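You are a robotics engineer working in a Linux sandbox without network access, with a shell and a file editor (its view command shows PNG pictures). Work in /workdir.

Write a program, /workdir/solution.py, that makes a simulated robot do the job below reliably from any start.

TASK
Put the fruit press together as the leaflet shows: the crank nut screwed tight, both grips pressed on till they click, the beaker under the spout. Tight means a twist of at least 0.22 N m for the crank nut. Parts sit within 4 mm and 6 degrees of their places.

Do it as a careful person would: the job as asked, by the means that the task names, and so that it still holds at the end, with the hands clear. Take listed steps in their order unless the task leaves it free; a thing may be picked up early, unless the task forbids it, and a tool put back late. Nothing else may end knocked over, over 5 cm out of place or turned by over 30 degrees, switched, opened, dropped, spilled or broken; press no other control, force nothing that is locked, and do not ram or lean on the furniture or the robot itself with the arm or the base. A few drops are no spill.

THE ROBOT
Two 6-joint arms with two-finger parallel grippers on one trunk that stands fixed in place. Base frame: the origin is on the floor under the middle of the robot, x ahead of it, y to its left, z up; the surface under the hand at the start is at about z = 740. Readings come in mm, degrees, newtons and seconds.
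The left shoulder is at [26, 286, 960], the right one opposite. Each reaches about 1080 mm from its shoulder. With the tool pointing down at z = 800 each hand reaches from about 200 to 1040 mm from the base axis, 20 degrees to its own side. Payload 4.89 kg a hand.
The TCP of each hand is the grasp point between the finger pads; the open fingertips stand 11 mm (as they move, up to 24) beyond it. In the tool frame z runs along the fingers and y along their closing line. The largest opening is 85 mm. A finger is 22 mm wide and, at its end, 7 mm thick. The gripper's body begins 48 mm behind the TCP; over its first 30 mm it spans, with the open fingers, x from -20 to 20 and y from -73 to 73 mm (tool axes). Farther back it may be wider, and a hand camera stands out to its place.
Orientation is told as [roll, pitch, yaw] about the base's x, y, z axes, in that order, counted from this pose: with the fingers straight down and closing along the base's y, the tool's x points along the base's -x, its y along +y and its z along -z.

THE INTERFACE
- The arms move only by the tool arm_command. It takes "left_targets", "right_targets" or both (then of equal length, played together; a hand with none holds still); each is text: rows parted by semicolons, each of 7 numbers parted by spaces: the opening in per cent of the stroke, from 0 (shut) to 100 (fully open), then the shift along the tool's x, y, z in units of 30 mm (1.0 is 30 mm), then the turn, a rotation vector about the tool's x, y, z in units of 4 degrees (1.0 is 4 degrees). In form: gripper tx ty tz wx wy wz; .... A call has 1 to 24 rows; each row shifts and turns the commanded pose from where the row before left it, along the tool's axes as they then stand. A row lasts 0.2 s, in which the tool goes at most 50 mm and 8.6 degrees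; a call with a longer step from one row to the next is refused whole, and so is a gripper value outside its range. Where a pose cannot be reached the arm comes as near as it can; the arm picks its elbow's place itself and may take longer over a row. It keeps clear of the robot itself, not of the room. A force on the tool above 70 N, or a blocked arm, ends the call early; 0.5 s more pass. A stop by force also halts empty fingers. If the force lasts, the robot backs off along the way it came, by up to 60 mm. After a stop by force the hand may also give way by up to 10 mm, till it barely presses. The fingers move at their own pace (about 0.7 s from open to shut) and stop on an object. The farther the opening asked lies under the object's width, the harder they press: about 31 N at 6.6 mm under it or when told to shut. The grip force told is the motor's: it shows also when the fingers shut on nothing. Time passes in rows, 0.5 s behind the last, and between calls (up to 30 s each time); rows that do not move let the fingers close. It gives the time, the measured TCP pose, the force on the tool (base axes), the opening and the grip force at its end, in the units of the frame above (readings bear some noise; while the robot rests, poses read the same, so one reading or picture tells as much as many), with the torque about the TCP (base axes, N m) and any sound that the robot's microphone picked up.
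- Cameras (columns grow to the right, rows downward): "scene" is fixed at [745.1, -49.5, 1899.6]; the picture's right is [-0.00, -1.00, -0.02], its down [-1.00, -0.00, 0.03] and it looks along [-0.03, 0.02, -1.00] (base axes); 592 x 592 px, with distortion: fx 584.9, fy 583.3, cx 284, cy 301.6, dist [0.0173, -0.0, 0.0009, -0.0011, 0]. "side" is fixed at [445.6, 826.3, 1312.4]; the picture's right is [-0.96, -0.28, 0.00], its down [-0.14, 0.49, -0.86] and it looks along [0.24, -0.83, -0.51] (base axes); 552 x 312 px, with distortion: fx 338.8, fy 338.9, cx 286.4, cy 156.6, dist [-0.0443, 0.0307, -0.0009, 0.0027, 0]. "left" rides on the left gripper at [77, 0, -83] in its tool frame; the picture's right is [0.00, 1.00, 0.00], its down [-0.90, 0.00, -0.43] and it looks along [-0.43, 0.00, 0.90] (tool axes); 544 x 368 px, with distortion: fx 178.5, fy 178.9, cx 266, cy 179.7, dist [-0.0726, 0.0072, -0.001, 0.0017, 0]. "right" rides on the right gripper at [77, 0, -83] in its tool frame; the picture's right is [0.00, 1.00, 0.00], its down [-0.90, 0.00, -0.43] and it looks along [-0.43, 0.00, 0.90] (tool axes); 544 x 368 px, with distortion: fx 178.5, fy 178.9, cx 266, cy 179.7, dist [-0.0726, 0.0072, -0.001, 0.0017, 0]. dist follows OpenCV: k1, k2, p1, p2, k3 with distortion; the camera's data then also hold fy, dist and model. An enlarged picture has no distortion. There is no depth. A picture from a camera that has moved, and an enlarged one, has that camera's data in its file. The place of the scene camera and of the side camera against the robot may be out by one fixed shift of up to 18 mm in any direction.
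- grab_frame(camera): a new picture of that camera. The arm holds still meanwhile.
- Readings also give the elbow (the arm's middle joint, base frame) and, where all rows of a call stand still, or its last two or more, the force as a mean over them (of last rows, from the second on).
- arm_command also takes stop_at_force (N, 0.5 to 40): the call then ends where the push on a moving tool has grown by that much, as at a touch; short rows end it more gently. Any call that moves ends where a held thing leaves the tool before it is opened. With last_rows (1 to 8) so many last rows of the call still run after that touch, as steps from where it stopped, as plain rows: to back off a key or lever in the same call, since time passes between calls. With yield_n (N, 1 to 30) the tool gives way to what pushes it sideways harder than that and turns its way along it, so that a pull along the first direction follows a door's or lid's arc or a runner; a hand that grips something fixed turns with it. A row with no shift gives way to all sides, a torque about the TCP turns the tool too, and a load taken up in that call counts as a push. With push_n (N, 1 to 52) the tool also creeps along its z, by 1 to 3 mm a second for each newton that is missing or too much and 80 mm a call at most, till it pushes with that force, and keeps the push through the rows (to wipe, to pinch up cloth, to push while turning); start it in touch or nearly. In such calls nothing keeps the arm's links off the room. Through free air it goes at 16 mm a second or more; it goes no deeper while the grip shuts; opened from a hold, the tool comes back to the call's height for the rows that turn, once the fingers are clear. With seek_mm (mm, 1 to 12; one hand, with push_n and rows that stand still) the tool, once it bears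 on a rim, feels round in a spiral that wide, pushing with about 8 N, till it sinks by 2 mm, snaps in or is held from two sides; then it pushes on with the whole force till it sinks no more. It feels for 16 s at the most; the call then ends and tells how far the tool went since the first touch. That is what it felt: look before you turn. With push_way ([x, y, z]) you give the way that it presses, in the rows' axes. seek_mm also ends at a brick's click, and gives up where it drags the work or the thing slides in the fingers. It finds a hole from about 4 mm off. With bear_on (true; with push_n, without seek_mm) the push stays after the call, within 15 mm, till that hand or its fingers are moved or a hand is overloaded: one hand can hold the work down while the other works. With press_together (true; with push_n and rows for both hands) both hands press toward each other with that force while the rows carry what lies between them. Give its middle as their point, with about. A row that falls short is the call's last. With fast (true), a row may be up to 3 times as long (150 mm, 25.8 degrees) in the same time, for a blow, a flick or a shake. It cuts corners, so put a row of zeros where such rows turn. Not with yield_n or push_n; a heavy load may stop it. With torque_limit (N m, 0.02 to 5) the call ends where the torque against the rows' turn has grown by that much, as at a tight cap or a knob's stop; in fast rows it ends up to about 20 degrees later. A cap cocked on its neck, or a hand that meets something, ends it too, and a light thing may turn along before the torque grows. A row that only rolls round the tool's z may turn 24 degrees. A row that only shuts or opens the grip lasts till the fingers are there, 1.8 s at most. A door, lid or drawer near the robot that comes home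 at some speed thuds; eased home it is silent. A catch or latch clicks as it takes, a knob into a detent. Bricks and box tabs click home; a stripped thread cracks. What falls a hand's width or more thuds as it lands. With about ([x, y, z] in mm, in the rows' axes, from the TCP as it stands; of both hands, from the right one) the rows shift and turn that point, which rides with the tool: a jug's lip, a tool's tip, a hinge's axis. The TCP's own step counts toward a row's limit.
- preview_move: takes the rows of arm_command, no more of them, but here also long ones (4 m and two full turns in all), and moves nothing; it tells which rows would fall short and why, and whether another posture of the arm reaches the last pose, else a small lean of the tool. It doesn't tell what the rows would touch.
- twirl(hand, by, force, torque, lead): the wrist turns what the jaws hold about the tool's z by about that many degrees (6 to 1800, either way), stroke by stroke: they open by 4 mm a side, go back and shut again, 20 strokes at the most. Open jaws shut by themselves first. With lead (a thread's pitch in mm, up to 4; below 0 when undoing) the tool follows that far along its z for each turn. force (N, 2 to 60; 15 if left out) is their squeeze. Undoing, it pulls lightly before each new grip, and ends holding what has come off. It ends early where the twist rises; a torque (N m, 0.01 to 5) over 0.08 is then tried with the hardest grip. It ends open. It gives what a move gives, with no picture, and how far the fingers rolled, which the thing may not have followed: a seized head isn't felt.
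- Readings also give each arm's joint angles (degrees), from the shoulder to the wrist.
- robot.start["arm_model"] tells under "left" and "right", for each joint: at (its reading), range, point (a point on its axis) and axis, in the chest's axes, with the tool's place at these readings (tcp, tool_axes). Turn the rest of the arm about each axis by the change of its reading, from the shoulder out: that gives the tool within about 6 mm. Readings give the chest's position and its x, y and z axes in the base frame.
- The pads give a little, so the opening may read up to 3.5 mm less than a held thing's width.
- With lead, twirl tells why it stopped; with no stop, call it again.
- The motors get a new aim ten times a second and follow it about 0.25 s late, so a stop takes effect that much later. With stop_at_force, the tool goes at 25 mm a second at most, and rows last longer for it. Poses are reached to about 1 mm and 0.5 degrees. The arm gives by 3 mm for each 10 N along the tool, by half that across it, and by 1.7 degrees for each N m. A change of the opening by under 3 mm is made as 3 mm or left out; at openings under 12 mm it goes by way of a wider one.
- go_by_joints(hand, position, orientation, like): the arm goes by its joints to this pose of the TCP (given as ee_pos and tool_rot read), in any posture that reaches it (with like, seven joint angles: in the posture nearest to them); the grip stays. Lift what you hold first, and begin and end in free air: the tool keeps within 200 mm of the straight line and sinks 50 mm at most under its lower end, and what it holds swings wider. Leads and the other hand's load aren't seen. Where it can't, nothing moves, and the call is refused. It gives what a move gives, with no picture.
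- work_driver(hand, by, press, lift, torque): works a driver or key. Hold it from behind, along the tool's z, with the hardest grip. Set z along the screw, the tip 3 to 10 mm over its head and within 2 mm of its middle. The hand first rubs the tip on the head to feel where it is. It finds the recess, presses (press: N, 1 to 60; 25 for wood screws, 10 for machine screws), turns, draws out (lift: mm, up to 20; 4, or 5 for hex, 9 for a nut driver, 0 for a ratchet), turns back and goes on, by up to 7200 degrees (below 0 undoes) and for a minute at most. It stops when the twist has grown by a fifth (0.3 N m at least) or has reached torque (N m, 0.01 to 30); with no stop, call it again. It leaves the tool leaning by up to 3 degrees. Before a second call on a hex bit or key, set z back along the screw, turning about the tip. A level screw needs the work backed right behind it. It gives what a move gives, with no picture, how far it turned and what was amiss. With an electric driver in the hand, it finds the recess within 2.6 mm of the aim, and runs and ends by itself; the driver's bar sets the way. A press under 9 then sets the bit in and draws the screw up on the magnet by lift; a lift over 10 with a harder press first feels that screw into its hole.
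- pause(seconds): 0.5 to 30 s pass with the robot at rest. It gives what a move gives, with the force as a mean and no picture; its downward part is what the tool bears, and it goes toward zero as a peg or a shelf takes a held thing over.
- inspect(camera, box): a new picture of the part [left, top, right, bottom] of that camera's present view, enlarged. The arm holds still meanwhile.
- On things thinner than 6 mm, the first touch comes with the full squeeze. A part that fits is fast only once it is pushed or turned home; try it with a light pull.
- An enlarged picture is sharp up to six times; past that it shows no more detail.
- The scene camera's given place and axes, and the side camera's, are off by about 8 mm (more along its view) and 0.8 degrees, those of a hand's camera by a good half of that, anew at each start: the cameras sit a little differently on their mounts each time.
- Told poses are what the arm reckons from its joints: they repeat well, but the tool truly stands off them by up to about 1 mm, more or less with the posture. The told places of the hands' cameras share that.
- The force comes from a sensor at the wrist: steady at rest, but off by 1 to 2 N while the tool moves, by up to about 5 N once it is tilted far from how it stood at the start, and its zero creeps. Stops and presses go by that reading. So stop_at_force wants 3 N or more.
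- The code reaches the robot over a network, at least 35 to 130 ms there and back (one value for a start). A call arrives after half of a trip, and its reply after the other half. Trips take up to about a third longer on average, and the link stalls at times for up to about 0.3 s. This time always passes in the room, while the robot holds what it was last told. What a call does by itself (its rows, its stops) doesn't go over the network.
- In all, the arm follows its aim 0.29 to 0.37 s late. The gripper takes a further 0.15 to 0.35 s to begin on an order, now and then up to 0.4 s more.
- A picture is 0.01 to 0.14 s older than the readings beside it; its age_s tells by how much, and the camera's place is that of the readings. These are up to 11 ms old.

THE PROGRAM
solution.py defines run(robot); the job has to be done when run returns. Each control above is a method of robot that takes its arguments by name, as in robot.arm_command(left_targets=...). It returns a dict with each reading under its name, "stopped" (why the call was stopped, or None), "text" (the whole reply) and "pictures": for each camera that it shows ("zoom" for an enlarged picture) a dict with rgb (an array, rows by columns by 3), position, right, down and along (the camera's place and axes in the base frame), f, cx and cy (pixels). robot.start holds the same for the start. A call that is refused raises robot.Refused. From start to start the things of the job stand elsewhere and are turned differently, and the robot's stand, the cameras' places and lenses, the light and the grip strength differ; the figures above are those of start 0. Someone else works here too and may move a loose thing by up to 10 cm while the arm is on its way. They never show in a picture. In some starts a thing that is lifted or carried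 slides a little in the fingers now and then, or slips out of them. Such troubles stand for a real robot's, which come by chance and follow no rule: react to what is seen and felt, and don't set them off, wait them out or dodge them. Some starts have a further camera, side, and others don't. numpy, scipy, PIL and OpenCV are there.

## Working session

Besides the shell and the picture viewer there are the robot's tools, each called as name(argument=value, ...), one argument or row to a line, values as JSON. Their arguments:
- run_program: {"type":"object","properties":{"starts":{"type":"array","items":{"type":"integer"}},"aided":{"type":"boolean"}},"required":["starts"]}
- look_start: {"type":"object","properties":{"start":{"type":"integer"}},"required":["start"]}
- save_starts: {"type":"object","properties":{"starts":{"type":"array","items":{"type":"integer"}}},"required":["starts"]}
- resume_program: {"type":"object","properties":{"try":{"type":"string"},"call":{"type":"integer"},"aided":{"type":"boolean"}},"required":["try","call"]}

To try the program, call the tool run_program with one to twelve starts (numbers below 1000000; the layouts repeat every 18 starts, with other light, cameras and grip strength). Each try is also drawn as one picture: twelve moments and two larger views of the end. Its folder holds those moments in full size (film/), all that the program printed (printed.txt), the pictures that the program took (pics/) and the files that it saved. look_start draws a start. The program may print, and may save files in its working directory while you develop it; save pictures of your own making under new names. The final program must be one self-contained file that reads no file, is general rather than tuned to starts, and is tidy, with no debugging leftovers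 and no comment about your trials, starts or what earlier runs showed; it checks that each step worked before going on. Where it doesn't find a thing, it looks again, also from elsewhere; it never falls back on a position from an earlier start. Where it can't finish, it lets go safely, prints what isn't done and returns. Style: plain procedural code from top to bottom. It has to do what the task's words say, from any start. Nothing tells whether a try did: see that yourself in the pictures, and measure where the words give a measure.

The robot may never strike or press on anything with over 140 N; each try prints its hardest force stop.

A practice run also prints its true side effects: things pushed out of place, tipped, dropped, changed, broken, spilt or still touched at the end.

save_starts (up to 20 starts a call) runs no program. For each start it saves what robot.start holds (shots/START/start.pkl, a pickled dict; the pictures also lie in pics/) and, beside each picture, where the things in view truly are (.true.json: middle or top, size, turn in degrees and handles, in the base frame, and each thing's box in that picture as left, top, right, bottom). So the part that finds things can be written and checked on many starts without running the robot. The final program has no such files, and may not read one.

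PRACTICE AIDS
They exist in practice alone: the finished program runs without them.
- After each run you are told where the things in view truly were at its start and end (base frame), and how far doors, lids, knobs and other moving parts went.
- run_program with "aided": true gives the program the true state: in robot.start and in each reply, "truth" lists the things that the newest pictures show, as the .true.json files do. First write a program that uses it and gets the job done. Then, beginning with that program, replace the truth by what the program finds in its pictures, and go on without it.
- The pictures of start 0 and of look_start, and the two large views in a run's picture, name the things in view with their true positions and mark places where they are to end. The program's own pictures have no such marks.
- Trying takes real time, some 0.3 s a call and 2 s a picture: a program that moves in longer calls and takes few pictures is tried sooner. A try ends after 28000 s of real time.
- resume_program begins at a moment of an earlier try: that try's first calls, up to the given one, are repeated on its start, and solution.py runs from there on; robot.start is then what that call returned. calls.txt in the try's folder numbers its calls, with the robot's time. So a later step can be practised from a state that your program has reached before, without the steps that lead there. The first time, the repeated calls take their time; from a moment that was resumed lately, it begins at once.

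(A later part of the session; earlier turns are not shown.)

```bash
cd /workdir && cat src/30_motion.py src/40_camera.py src/55_fit.py; cat dev/gh.py; cat tmp/g1.py
```

```text
# ---------------------------------------------------------------- moving

class Setback(Exception):
    """A step did not work out and may be tried afresh."""


def ask(name, **arguments):
    state.calls = getattr(state, "calls", 0) + 1  #D
    try:
        reply = getattr(state.robot, name)(**arguments)
    except state.robot.Refused as refusal:
        raise Setback(f"a call was refused ({refusal})")
    extra = [l for l in reply.get("text", "").split("\n") if l and not l.startswith(("left", "right", "chest", "time")) and "as much as was asked" not in l]  #D
    if extra and name != "inspect": log("    reply", name, extra, [k for k in reply if not k.startswith(("left", "right", "chest", "time"))])  #D
    if "left_ee_pos" in reply:
        state.reading = reply
    watch(reply)  #D
    state.heard += str(reply.get("heard", ""))
    return reply


def measured(hand):
    T = shift(state.reading[hand + "_ee_pos"])
    T[:3, :3] = Rotation.from_euler("xyz", state.reading[hand + "_tool_rot"], degrees=True).as_matrix()
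    return T @ POINTING_DOWN


def joints(hand):
    return np.delete(state.reading[hand + "_joint angles"], 2)


def width(hand):
    return state.reading[hand + "_opening"]


def play(hand, poses, **options):
    """Send the tool through the poses, one row each. Returns why it stopped early, or None."""
    while poses:
        poses = line(state.aim[hand], poses[0], 48, 8.4) + poses[1:]
        batch, poses = poses[:24], poses[24:]
        steps = [untwist(inv(A) @ B) for A, B in zip([state.aim[hand]] + batch, batch)]
        rows = [" ".join(f"{v:.4f}" for v in [state.opening[hand] / 0.85, *step[:3] / 30, *step[3:] / 4]) for step in steps]
        stopped = ask("arm_command", **{hand + "_targets": "; ".join(rows)}, **options)["stopped"]
        miss = untwist(inv(batch[-1]) @ measured(hand))
        off = np.linalg.norm(miss[:3]) > 2.5 or np.linalg.norm(miss[3:]) > 1.2
        state.aim[hand] = batch[-1] @ twist(miss * (1.0 if stopped or off or "push_n" in options else 0.25))
        if stopped and "left the tool" in stopped:
            raise Setback("a part slipped out of the fingers")
        if stopped:
            return stopped
    return None


def line(A, B, step=30.0, angle=7.0):
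    """Poses along the straight way from A to B."""
    v = untwist(inv(A) @ B)
    count = int(max(1, np.ceil(np.linalg.norm(v[:3]) / step), np.ceil(np.linalg.norm(v[3:]) / angle)))
    return [A @ twist(v * (i + 1) / count) for i in range(count)]


def glide(hand, T, step=30.0, **options):
    return play(hand, line(state.aim[hand], T, step), **options)


def set_jaws(hand, opening):
    state.opening[hand] = float(np.clip(opening, 0, 85))
    play(hand, [state.aim[hand]])


def obstacles(*skip):
    return state.furniture + solids_of(part for part in state.loose + state.fitted if not any(part is other for other in skip))


def arm_and_load(hand, q, opening):
    balls, held = body_balls(hand, q, opening), state.held[hand]
    if held is None:
        return balls
    return np.vstack([balls, placed_balls(arm_points(hand, q)[0] @ held.pose, SHAPES[held.kind].balls)])


def fellow(hand):
    """The other arm as balls: where it is if it has to stay there, else where it parks."""
    other = OTHER[hand]
    return arm_and_load(other, joints(other) if state.held[other] else PARKED, state.opening[other])


def swept(hand, poses):
    """The arm and its load as balls, all along the straight ways through the tool poses."""
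    stops = [joints_for(hand, T) for A, B in zip(poses[:1] + poses, poses) for T in line(A, B, 45, 20)]
    return np.vstack([arm_and_load(hand, q, state.opening[hand]) for q in stops if q is not None])


def own_gap(balls):
    """Smallest gap between the balls of an arm and the trunk, or between its hand and its own links."""
    hand = balls[26:]
    return min(gap_to(TRUNK, balls[4:26]) - 15, gap_to(TRUNK, hand) + 2, gap_between(hand, balls[:15]) + 8, gap_between(hand, balls[15:20]) + 20)


def room(hand, q, solids, other):
    """The smallest gaps of the arm and its load at the joint angles q: to the solids, to the robot itself and to the table."""
    balls = arm_and_load(hand, q, state.opening[hand])
    return np.array([gap_to(solids, balls[8:]), own_gap(balls), gap_between(balls, other) - 5, (balls[:, 2] - balls[:, 3]).min() - TABLE_TOP])


def swing(hand, qa, qb):
    """Joint angles on the direct way from qa to qb, close enough together for one row each."""
    for count in itertools.count(1):
        way = np.linspace(qa, qb, count + 1)
        poses = [arm_points(hand, q)[0] for q in way]
        steps = np.array([apart(A, B) for A, B in zip(poses, poses[1:])])
        if np.all(steps.max(0) <= (44, 8)):
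            return list(way[1:])


def route(hand, goal, tight=False):
    """Joint angles of a clear way to the goal, or None. Unless it is tight, it keeps above anything that may stand on the bench."""
    solids, margins = obstacles(), np.array([5.0, 5, 5, 5] if tight else [18.0, 18, 18, 130])
    start, other = joints(hand), arm_and_load(OTHER[hand], joints(OTHER[hand]), width(OTHER[hand]))
    ends = [(arm_points(hand, q)[0], room(hand, q, solids, other)) for q in (start, goal)]

    def leg(qa, qb):
        way = swing(hand, qa, qb)
        for q in np.linspace(qa, qb, 2 * len(way) + 1)[1:]:
            T = arm_points(hand, q)[0]
            allowed = np.min([gaps - 1 + 0.15 * np.linalg.norm(T[:3, 3] - end[:3, 3]) for end, gaps in ends], axis=0)
            if np.any(room(hand, q, solids, other) < np.minimum(margins, allowed)):
                return None
        return way

    def raised(q, height):
        T = arm_points(hand, q)[0]
        lifted = joints_for(hand, shift(0, 0, max(0.0, height - T[2, 3])) @ T)
        return q if lifted is None else lifted

    home = np.r_[(start[0] + goal[0]) / 2, PARKED[1:5], (start[5] + goal[5]) / 2]
    options = [[]] + [[raised(start, h), raised(goal, h)] for h in (900, 1000, 1100)]
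    detours = np.clip(home + state.random.uniform(-1, 1, (25 * tight, 6)) * [50, 25, 30, 45, 45, 60], JOINT_LOW, JOINT_HIGH)
    options += [[raised(start, 1080), via, raised(goal, 1080)] for via in (home, PARKED)] + [[via] for via in detours]
    for stops in options:
        way, stops = [], [start] + stops + [goal]
        for qa, qb in zip(stops, stops[1:]):
            part = leg(qa, qb) if np.abs(qa - qb).max() > 1e-6 else []
            if part is None:
                break
            way += part
        else:
            return way
    return None


def travel(hand, T, *onward, make_way=True):
    """Bring the tool to a pose through free air. The other arm, if empty, makes way for that and for the poses that are to follow."""
    goal, other = joints_for(hand, T), OTHER[hand]
    if goal is None:
        raise Setback("a pose is out of reach")
    blocked = gap_between(swept(hand, [T, *onward]), body_balls(other, joints(other), width(other))) < 25
    movable = make_way and not state.held[other] and np.abs(joints(other) - PARKED).max() > 3
    way = None if blocked and movable else route(hand, goal)
    if way is None and movable:
        park(other)
        way = route(hand, goal)
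    way = route(hand, goal, tight=True) if way is None else way
    if way is None:
        raise Setback("there is no clear way")
    stopped = play(hand, [arm_points(hand, q)[0] for q in way[:-1]] + [T])
    if not stopped and apart(state.aim[hand], T)[0] > 1.5:
        stopped = glide(hand, T)
    if stopped or apart(measured(hand), T)[0] > 4:
        log("  not there", T[:3, 3], untwist(inv(T) @ measured(hand)), goal, joints(hand), state.reading["text"][:300])  #D
        raise Setback(f"the {hand} arm did not arrive ({stopped})")


def park(hand):
    travel(hand, arm_points(hand, PARKED)[0], make_way=False)


def effort(hand, q):
    return np.abs((q - joints(hand)) * JOINT_COST).max()


# ---------------------------------------------------------------- cameras

def told_pose(picture):
    T = shift(picture["position"])
    axes = np.stack([picture["right"], picture["down"], picture["along"]], 1)
    T[:3, :3] = Rotation.from_matrix(axes).as_matrix()
    return T


def project(view, points):
    p = apply(view.back, points)
    return view.centre + view.f * p[..., :2] / np.maximum(p[..., 2:], 1.0)


def rays(view, pixels):
    p = (np.asarray(pixels, float) - view.centre) / view.f
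    return np.concatenate([p, np.ones_like(p[..., :1])], -1) @ view.pose[:3, :3].T


def at_height(view, pixels, z):
    d = rays(view, pixels)
    return view.eye + d * ((z - view.eye[2]) / d[..., 2])[..., None]


def seat(view):
    """Set a view's pose from its told pose and what is known of the camera's true mounting."""
    view.pose = view.told @ state.trim[view.camera]
    view.back, view.eye = inv(view.pose), view.pose[:3, 3]
    return view


def snap(camera, point, radius):
    """An enlarged picture round a point, reaching about radius above and below it."""
    lens = state.lenses[camera]
    told = told_pose(lens) if camera not in HANDS else state.aim[camera] @ state.mount[camera]
    p = apply(inv(told @ state.trim[camera]), np.asarray(point, float))
    size = np.array(lens["rgb"].shape[1::-1], float)
    half = size / size[1] * max(radius / p[2], size[1] / 12 / lens["f"])
    corners = p[:2] / p[2] + half * [[-1, -1], [1, -1], [-1, 1], [1, 1]]
    k1, k2 = lens.get("dist", (0, 0))[:2]
    square = (corners**2).sum(1, keepdims=True)
    corners = np.clip([lens["cx"], lens["cy"]] + lens["f"] * corners * (1 + k1 * square + k2 * square**2), 0, size)
    area = corners[[0, 2], 0].max(), corners[:2, 1].max(), corners[[1, 3], 0].min(), corners[2:, 1].min()
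    if min(area[2] - area[0], area[3] - area[1]) < 20:
        raise Setback("a place is outside the camera's view")
    picture = ask("inspect", camera=camera, box=[int(round(v)) for v in area])["pictures"]["zoom"]
    view = Record(camera=camera, told=told_pose(picture), f=picture["f"], rgb=np.ascontiguousarray(picture["rgb"]),
                  centre=np.array([picture["cx"], picture["cy"]]), scale=picture["f"] / np.linalg.norm(p),
                  body=np.vstack([body_balls(hand, joints(hand), width(hand)) for hand in HANDS]))
    return seat(view)


def viewpoint(hand, point, direction, reach, rolls=range(-150, 181, 30), margin=25.0, other=None):
    """The easiest clear tool pose from which the hand's camera looks at a point along a direction."""
    options = []
    for roll, aside in itertools.product(rolls, (13, 3, 23)):
        T = frame(point - unit(direction) * reach, direction, -X) @ turn(Z, roll) @ turn(Y, aside) @ shift(-state.mount[hand][:3, 3])
        q = joints_for(hand, T)
        if q is not None:
            options.append((effort(hand, q) + 0.3 * abs(roll) + 2 * abs(aside - 13), T, q))
    solids, other = obstacles(), fellow(hand) if other is None else other
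    for _, T, q in sorted(options, key=lambda option: option[0]):
        if room(hand, q, solids, other).min() > margin:
            return T
    return None


def downward(lean, azimuth):
    """A direction that leans from straight down toward an azimuth."""
    return apply(turn(Z, azimuth) @ turn(Y, -lean), -Z)


def look(hand, point, direction, reach, radius, **options):
    """Go and take one enlarged picture. Returns a list of that view, empty if it can't be had."""
    T = viewpoint(hand, np.asarray(point, float), direction, reach, **options)
    if T is None:
        return []
    try:
        travel(hand, T)
        return [snap(hand, point, radius)]
    except Setback:
        return []


def look_around(hand, point, reach, radius, lean=19.0, count=3, start=0.0):
    """Views of a point from several sides, as far as the arm can get there."""
    views = []
    for azimuth in start + np.arange(count) * 360 / count:
        for tilt, swerve, scale in ((1, 0, 1), (1, 30, 0.85), (1, -30, 0.85), (0.5, 0, 0.85), (0.5, 0, 1.3), (0.1, 0, 0.85)):
            found = look(hand, point, downward(lean * tilt, azimuth + swerve), reach * scale, radius)
            views += found
            if found:
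                break
    return views


# ---------------------------------------------------------------- fitting shapes to edges
# A shape's outline is a table with one row for each short piece of edge: point, direction and the normals of its two faces.
# The flank of a round body is given by a point on its axis, with its radius and flare in the last two columns.

def edge_rows(a, b, face_a, face_b, pitch):
    a, b = np.asarray(a, float), np.asarray(b, float)
    count = max(1, int(round(np.linalg.norm(b - a) / pitch)))
    points = a + (b - a) * ((np.arange(count) + 0.5) / count)[:, None]
    return np.c_[points, np.tile(np.r_[unit(b - a), face_a, face_b, 0, 0], (count, 1))]


def prism(corners, low, high, pitch=5.0, sides=True):
    """Outline of an upright prism on an anticlockwise polygon; without sides, of its top alone."""
    corners = np.c_[corners, np.zeros(len(corners))]
    normals = unit(np.cross(np.roll(corners, -1, 0) - corners, Z))
    rows = []
    for a, b, before, normal in zip(corners, np.roll(corners, -1, 0), np.roll(normals, 1, 0), normals):
        rows.append(edge_rows(a + high * Z, b + high * Z, Z, normal, pitch))
        if sides:
            rows += [edge_rows(a + low * Z, b + low * Z, -Z, normal, pitch), edge_rows(a + low * Z, a + high * Z, before, normal, pitch)]
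    return np.vstack(rows)


def rectangle(x, y):
    return np.array([[x, y], [-x, y], [-x, -y], [x, -y]], float)


def ring(radius, z, face_a=(0, 1), face_b=(0, 1), pitch=4.0):
    """Outline of a circle whose faces have these normals (outward, upward)."""
    angles = np.linspace(0, 2 * np.pi, int(np.clip(2 * np.pi * radius / pitch, 10, 72)), endpoint=False)
    out = np.c_[np.cos(angles), np.sin(angles), 0 * angles]
    return np.c_[out * radius + z * Z, np.cross(Z, out), out * face_a[0] + face_a[1] * Z, out * face_b[0] + face_b[1] * Z, 0 * out[:, :2]]


def lathe(profile, pitch=4.0):
    """Outline of a turned shape, from its profile of (radius, height) corners, bottom to top."""
    profile = np.array(profile, float)
    normals = unit(np.diff(profile, axis=0)[:, ::-1] * [1, -1])
    rows = [ring(r, z, before, after, pitch) for (r, z), before, after in zip(profile[1:], normals, normals[1:]) if before @ after < 0.6]
    for (r0, z0), (r1, z1), side in [(a, b, side) for a, b in zip(profile, profile[1:]) for side in (-1, 1) if b[1] - a[1] > 3]:
        rows.append(edge_rows(z0 * Z, z1 * Z, X, -X, pitch))
        rows[-1][:, 12], rows[-1][:, 13] = side * np.interp(rows[-1][:, 2], [z0, z1], [r0, r1]), side * (r1 - r0) / (z1 - z0)
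    return np.vstack(rows)


def placed_outline(T, outline):
    turned = outline[:, :12].reshape(-1, 4, 3) @ T[:3, :3].T
    turned[:, 0] += T[:3, 3]
    return np.c_[turned.reshape(-1, 12), outline[:, 12:]]


def shape_of(outline, solids):
    """A shape: its outline, the solids that fill it, points all over it, and its measures."""
    points = np.vstack([outline[:, :3] + outline[:, 12:13] * side for side in (X, Y)])
    middle, half = (points.max(0) + points.min(0)) / 2, (points.max(0) - points.min(0)) / 2
    grid = np.stack(np.meshgrid(*[np.linspace(-h, h, int(min(h, 60) / 2) + 2) for h in half]), -1).reshape(-1, 3) + middle
    skin = np.unique(np.vstack([points, grid[distance(solids, grid) < 0.1]]), axis=0)
    coarse = skin[np.unique(np.round(skin / 16), axis=0, return_index=True)[1]]
    return Record(outline=np.random.default_rng(0).permutation(outline), solids=solids, middle=middle, half=np.round(half),
                  skin=skin, balls=np.c_[coarse, np.full(len(coarse), 5.0)], reach=np.linalg.norm(points, axis=1).max())


def hidden(points, eye, solids):
    """Which points lie behind one of the solids, seen from the eye."""
    sight, blocked = unit(eye - points), np.zeros(len(points), bool)
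    offset = np.reshape([s.pose[:3, 3] for s in solids], (-1, 1, 3)) - points
    nearest, reach = (offset * sight).sum(2), np.reshape([s.reach for s in solids], (-1, 1))
    close = (reach**2 - (offset**2).sum(2) + nearest**2 > 0) & (nearest > -reach)
    for k in np.flatnonzero(close.any(1)):
        s, which = solids[k], np.flatnonzero(close[k] & ~blocked)
        p, d = apply(s.back, points[which]), sight[which] @ s.pose[:3, :3] + 1e-9
        low, high = (-s.half + 0.6 - p) / d, (s.half - 0.6 - p) / d
        enter, leave = np.minimum(low, high).max(1, initial=1.0), np.maximum(low, high).min(1)
        through = leave > enter
        if s.bore is not None and through.any():
            stops = p[:, None, :2] + d[:, None, :2] * (enter[:, None] + np.outer(leave - enter, np.arange(9) / 8))[:, :, None]
            radii = np.hypot(stops[..., 0], stops[..., 1])
            through &= (radii.min(1) < s.half[0] - 0.6) & (radii.max(1) > s.bore + 0.6)
        blocked[which] = through
    return blocked


def in_sight(view, points):
    """Which points are inside a picture and not behind the robot."""
    height, breadth = view.rgb.shape[:2]
    column, row = np.rint(np.clip(project(view, points), 0, [breadth - 1, height - 1])).astype(int).T
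    inside = (row > 2) & (row < height - 3) & (column > 2) & (column < breadth - 3)
    return inside & (np.linalg.norm(points - view.eye, axis=1) < view.depth[row // 4, column // 4])


def pixel_size(view, point):
    return np.linalg.norm(point - view.eye) / view.f


def showing(views, point, spare=0.0):
    """The views in which a point appears."""
    halves = [np.array(view.rgb.shape[1::-1]) / 2 for view in views]
    return [study(view) for view, half in zip(views, halves) if np.all(np.abs(project(view, point) - half) < half + spare / pixel_size(view, point))]


def visible(shape, T, view, solids):
    """Points and directions, in the shape's own frame, of the pieces of its outline that a view should show."""
    rows, eye = shape.outline, apply(inv(T), view.eye)
    side, sight = unit(np.cross(Z, eye)), unit(eye - rows[:, :3])
    facing = ((rows[:, 6:9] * sight).sum(1) > 0) | ((rows[:, 9:12] * sight).sum(1) > 0)
    rows = rows[facing & (np.abs((rows[:, 3:6] * sight).sum(1)) < 0.96)]
    pieces = np.c_[rows[:, :3] + rows[:, 12:13] * side, rows[:, 3:6] + rows[:, 13:] * side]
    pieces = pieces[in_sight(view, apply(T, pieces[:, :3]))]
    pieces = pieces[~hidden(pieces[:, :3], eye, shape.solids)]
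    return pieces[~hidden(apply(T, pieces[:, :3]), view.eye, near(solids, T[:3, 3], 200 + shape.reach))]


def misfits(view, T, pieces, reach):
    """For pieces of edge: normals in the picture, pixel offsets to the nearest like edge (inf if none), and its number."""
    pixels = project(view, apply(T, pieces[:, :3]))
    normals = unit((project(view, apply(T, pieces[:, :3] + pieces[:, 3:])) - pixels)[:, ::-1] * [-1, 1])
    index = view.tree.query(edge_keys(pixels, np.arctan2(normals[:, 1], normals[:, 0])), distance_upper_bound=reach + 2.2)[1]
    index = np.minimum(index, len(view.edges) - 1)
    offset = view.edges[index] - pixels
    alike = (np.abs((view.normals[index] * normals).sum(1)) > 0.93) & (np.linalg.norm(offset, axis=1) < reach + 1.5)
    return normals, np.where(alike, (offset * normals).sum(1), np.inf), index


def refine(shape, T, views, solids=(), reaches=(4, 3, 2, 1.5, 1, 1, 0.7), stiffness=(0.02,) * 6):
    """Shift and turn a shape until its outline lies on the edges of all views. Stiffness holds its own axes back."""
    views = showing(views, T[:3, 3], shape.reach)
    for step, reach in enumerate(reaches):
        if step % 4 == 0:
            seen = [visible(shape, T, view, solids) for view in views]
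        normal, pull = np.diag(np.array(stiffness, float)), np.zeros(6)
        for view, pieces in zip(views, seen):
            size = pixel_size(view, T[:3, 3])
            normals, offset, _ = misfits(view, T, pieces, max(1.5 * reach / size, 1.5))
            points, normals, offset = (v[np.isfinite(offset)] for v in (pieces[:, :3], normals, offset))
            p = apply(view.back @ T, points)
            gradient = np.c_[normals, -(normals * p[:, :2]).sum(1) / p[:, 2]] * view.f / p[:, 2:] @ (view.back @ T)[:3, :3]
            J = np.c_[gradient, np.radians(np.cross(points, gradient))]
            weight = 1 / (1 + (offset / max(0.6 * reach / size, 0.6)) ** 2) ** 2
            normal += J.T @ (J * weight[:, None])
            pull += J.T @ (offset * weight)
        T = T @ twist(np.linalg.solve(normal, pull))
    return T


def support(shape, T, views, solids=(), claim=False, least=300):
    """The share of the shape's visible outline that lies on unclaimed edges; it is less if under least pieces show."""
    hits, counts = [0.0], [0]
    for view in showing(views, T[:3, 3], shape.reach):
        _, offset, index = misfits(view, T, visible(shape, T, view, solids), 2.5)
        size = pixel_size(view, T[:3, 3])
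        hits.append(np.exp(-0.5 * (offset / max(0.9, 0.6 / size)) ** 2) @ ~view.claimed[index])
        counts.append(len(offset))
        owned = index[np.abs(offset) < max(1.5, 1 / size)]
        if claim and len(owned):
            gap, owner = cKDTree(view.tree.data[owned]).query(view.tree.data, distance_upper_bound=3.5 / size)
            close = np.flatnonzero(np.isfinite(gap))
            owner = owned[owner[close]]
            view.claimed[close] |= np.abs(((view.edges[close] - view.edges[owner]) * view.normals[owner]).sum(1)) < 1.2
    return sum(hits) / max(sum(counts) + 10, min(1.4 * len(shape.outline), least))
# rebuild the first in-hand measurement of each grip from the logs -> tmp/grips.pkl
exec(open('/workdir/dev/off.py').read())
cases=[]
for f in sorted(glob.glob('/workdir/runs/0[12][0-9]_start*/log.txt')):
    if f<'/workdir/runs/019': continue
    d=f[:-8]; t=open(f).read(); R=None
    for n in (17,18):
        if f'STEP {n}' not in t: continue
        seg=t[t.index(f'STEP {n}'):].split(f'STEP {n+1}')[0].splitlines()
        h=[l for l in seg if l.split()[1:2]==['held']]
        if not h: continue
        c=int(h[0].split()[0].split('#')[1]); hand=h[0].split()[2]; R=R or run_views(d)
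        cs=[]; k=c
        while k in R: cs.insert(0,k); k-=1
        vars(state).update(pickle.load(open(f'{d}/state{n}.pkl','rb')))
        st=leaflet_steps()[n]; crank=[p for p in state.fitted if p.kind=='crank'][0]
        prior=shift(0,0,32)@crank.pose@st.place
        pos=[np.array(json.load(open(R[k]))['position']) for k in cs]
        cams=['left' if np.linalg.norm(p-pos[0])<5 else 'right' for p in pos]
        tools={cam:tool_of(R[k],cam) for k,cam in zip(cs,cams)}
        if len(tools)<2: print('skip',d,n); continue
        q={h_:joints_for(h_,tools[h_]) for h_ in HANDS}
        if any(v is None for v in q.values()): print('noq',d,n); continue
        body=np.vstack([body_balls(h_,q[h_],22.4 if h_==hand else state.opening[h_]) for h_ in HANDS])
        queue=list(zip(cs,cams))
        def snap(camera,point,radius):
            if not queue or queue[0][1]!=camera: raise Setback('x')
            v=view_of(R[queue.pop(0)[0]],camera); v.body=body; v.scale=v.f/np.linalg.norm(point-v.eye); return v
        views=[v for cam in HANDS for v in anchored(cam,apply(prior,SHAPES['grip'].middle),45)]
        S=[l.split()[3] for l in seg if l.split()[1:2]==['set']]
        cases.append(dict(name=d.split('/')[-1]+f'_{n}',views=views,hand=hand,tool=tools[hand],prior=prior,fitted=state.fitted,line=h[0],S=S[:1],trim=dict(state.trim)))
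        print(cases[-1]['name'],len(cs),flush=True)
pickle.dump(cases,open('/workdir/tmp/grips.pkl','wb'))
exec(open('/workdir/dev/off.py').read())
cases=pickle.load(open('/workdir/tmp/grips.pkl','rb')); ims=[]
def log(*a): print(*a)
for c in cases:
    state.fitted=c['fitted']; h=c['hand']; state.aim={h:c['tool']}; state.held={h:Record(kind='grip',pose=inv(c['tool'])@c['prior'],size=23)}
    print(c['name'],c['S'],end=' '); measure_held(h,c['views']); T=c['tool']@state.held[h].pose
    v=[v for v in c['views'] if v.camera!=h][0]
    im=overlay(v,[(SHAPES['grip'],T)],2,solids_of(state.fitted),(apply(T,SHAPES['grip'].middle),30)); cv2.putText(im,c['name'][:3]+' '+c['name'][9:]+' S'+''.join(c['S']),(5,25),0,.9,(255,255,255),2); ims.append(im)
sheet(ims,'/workdir/tmp/a.png',8,0.55)
```

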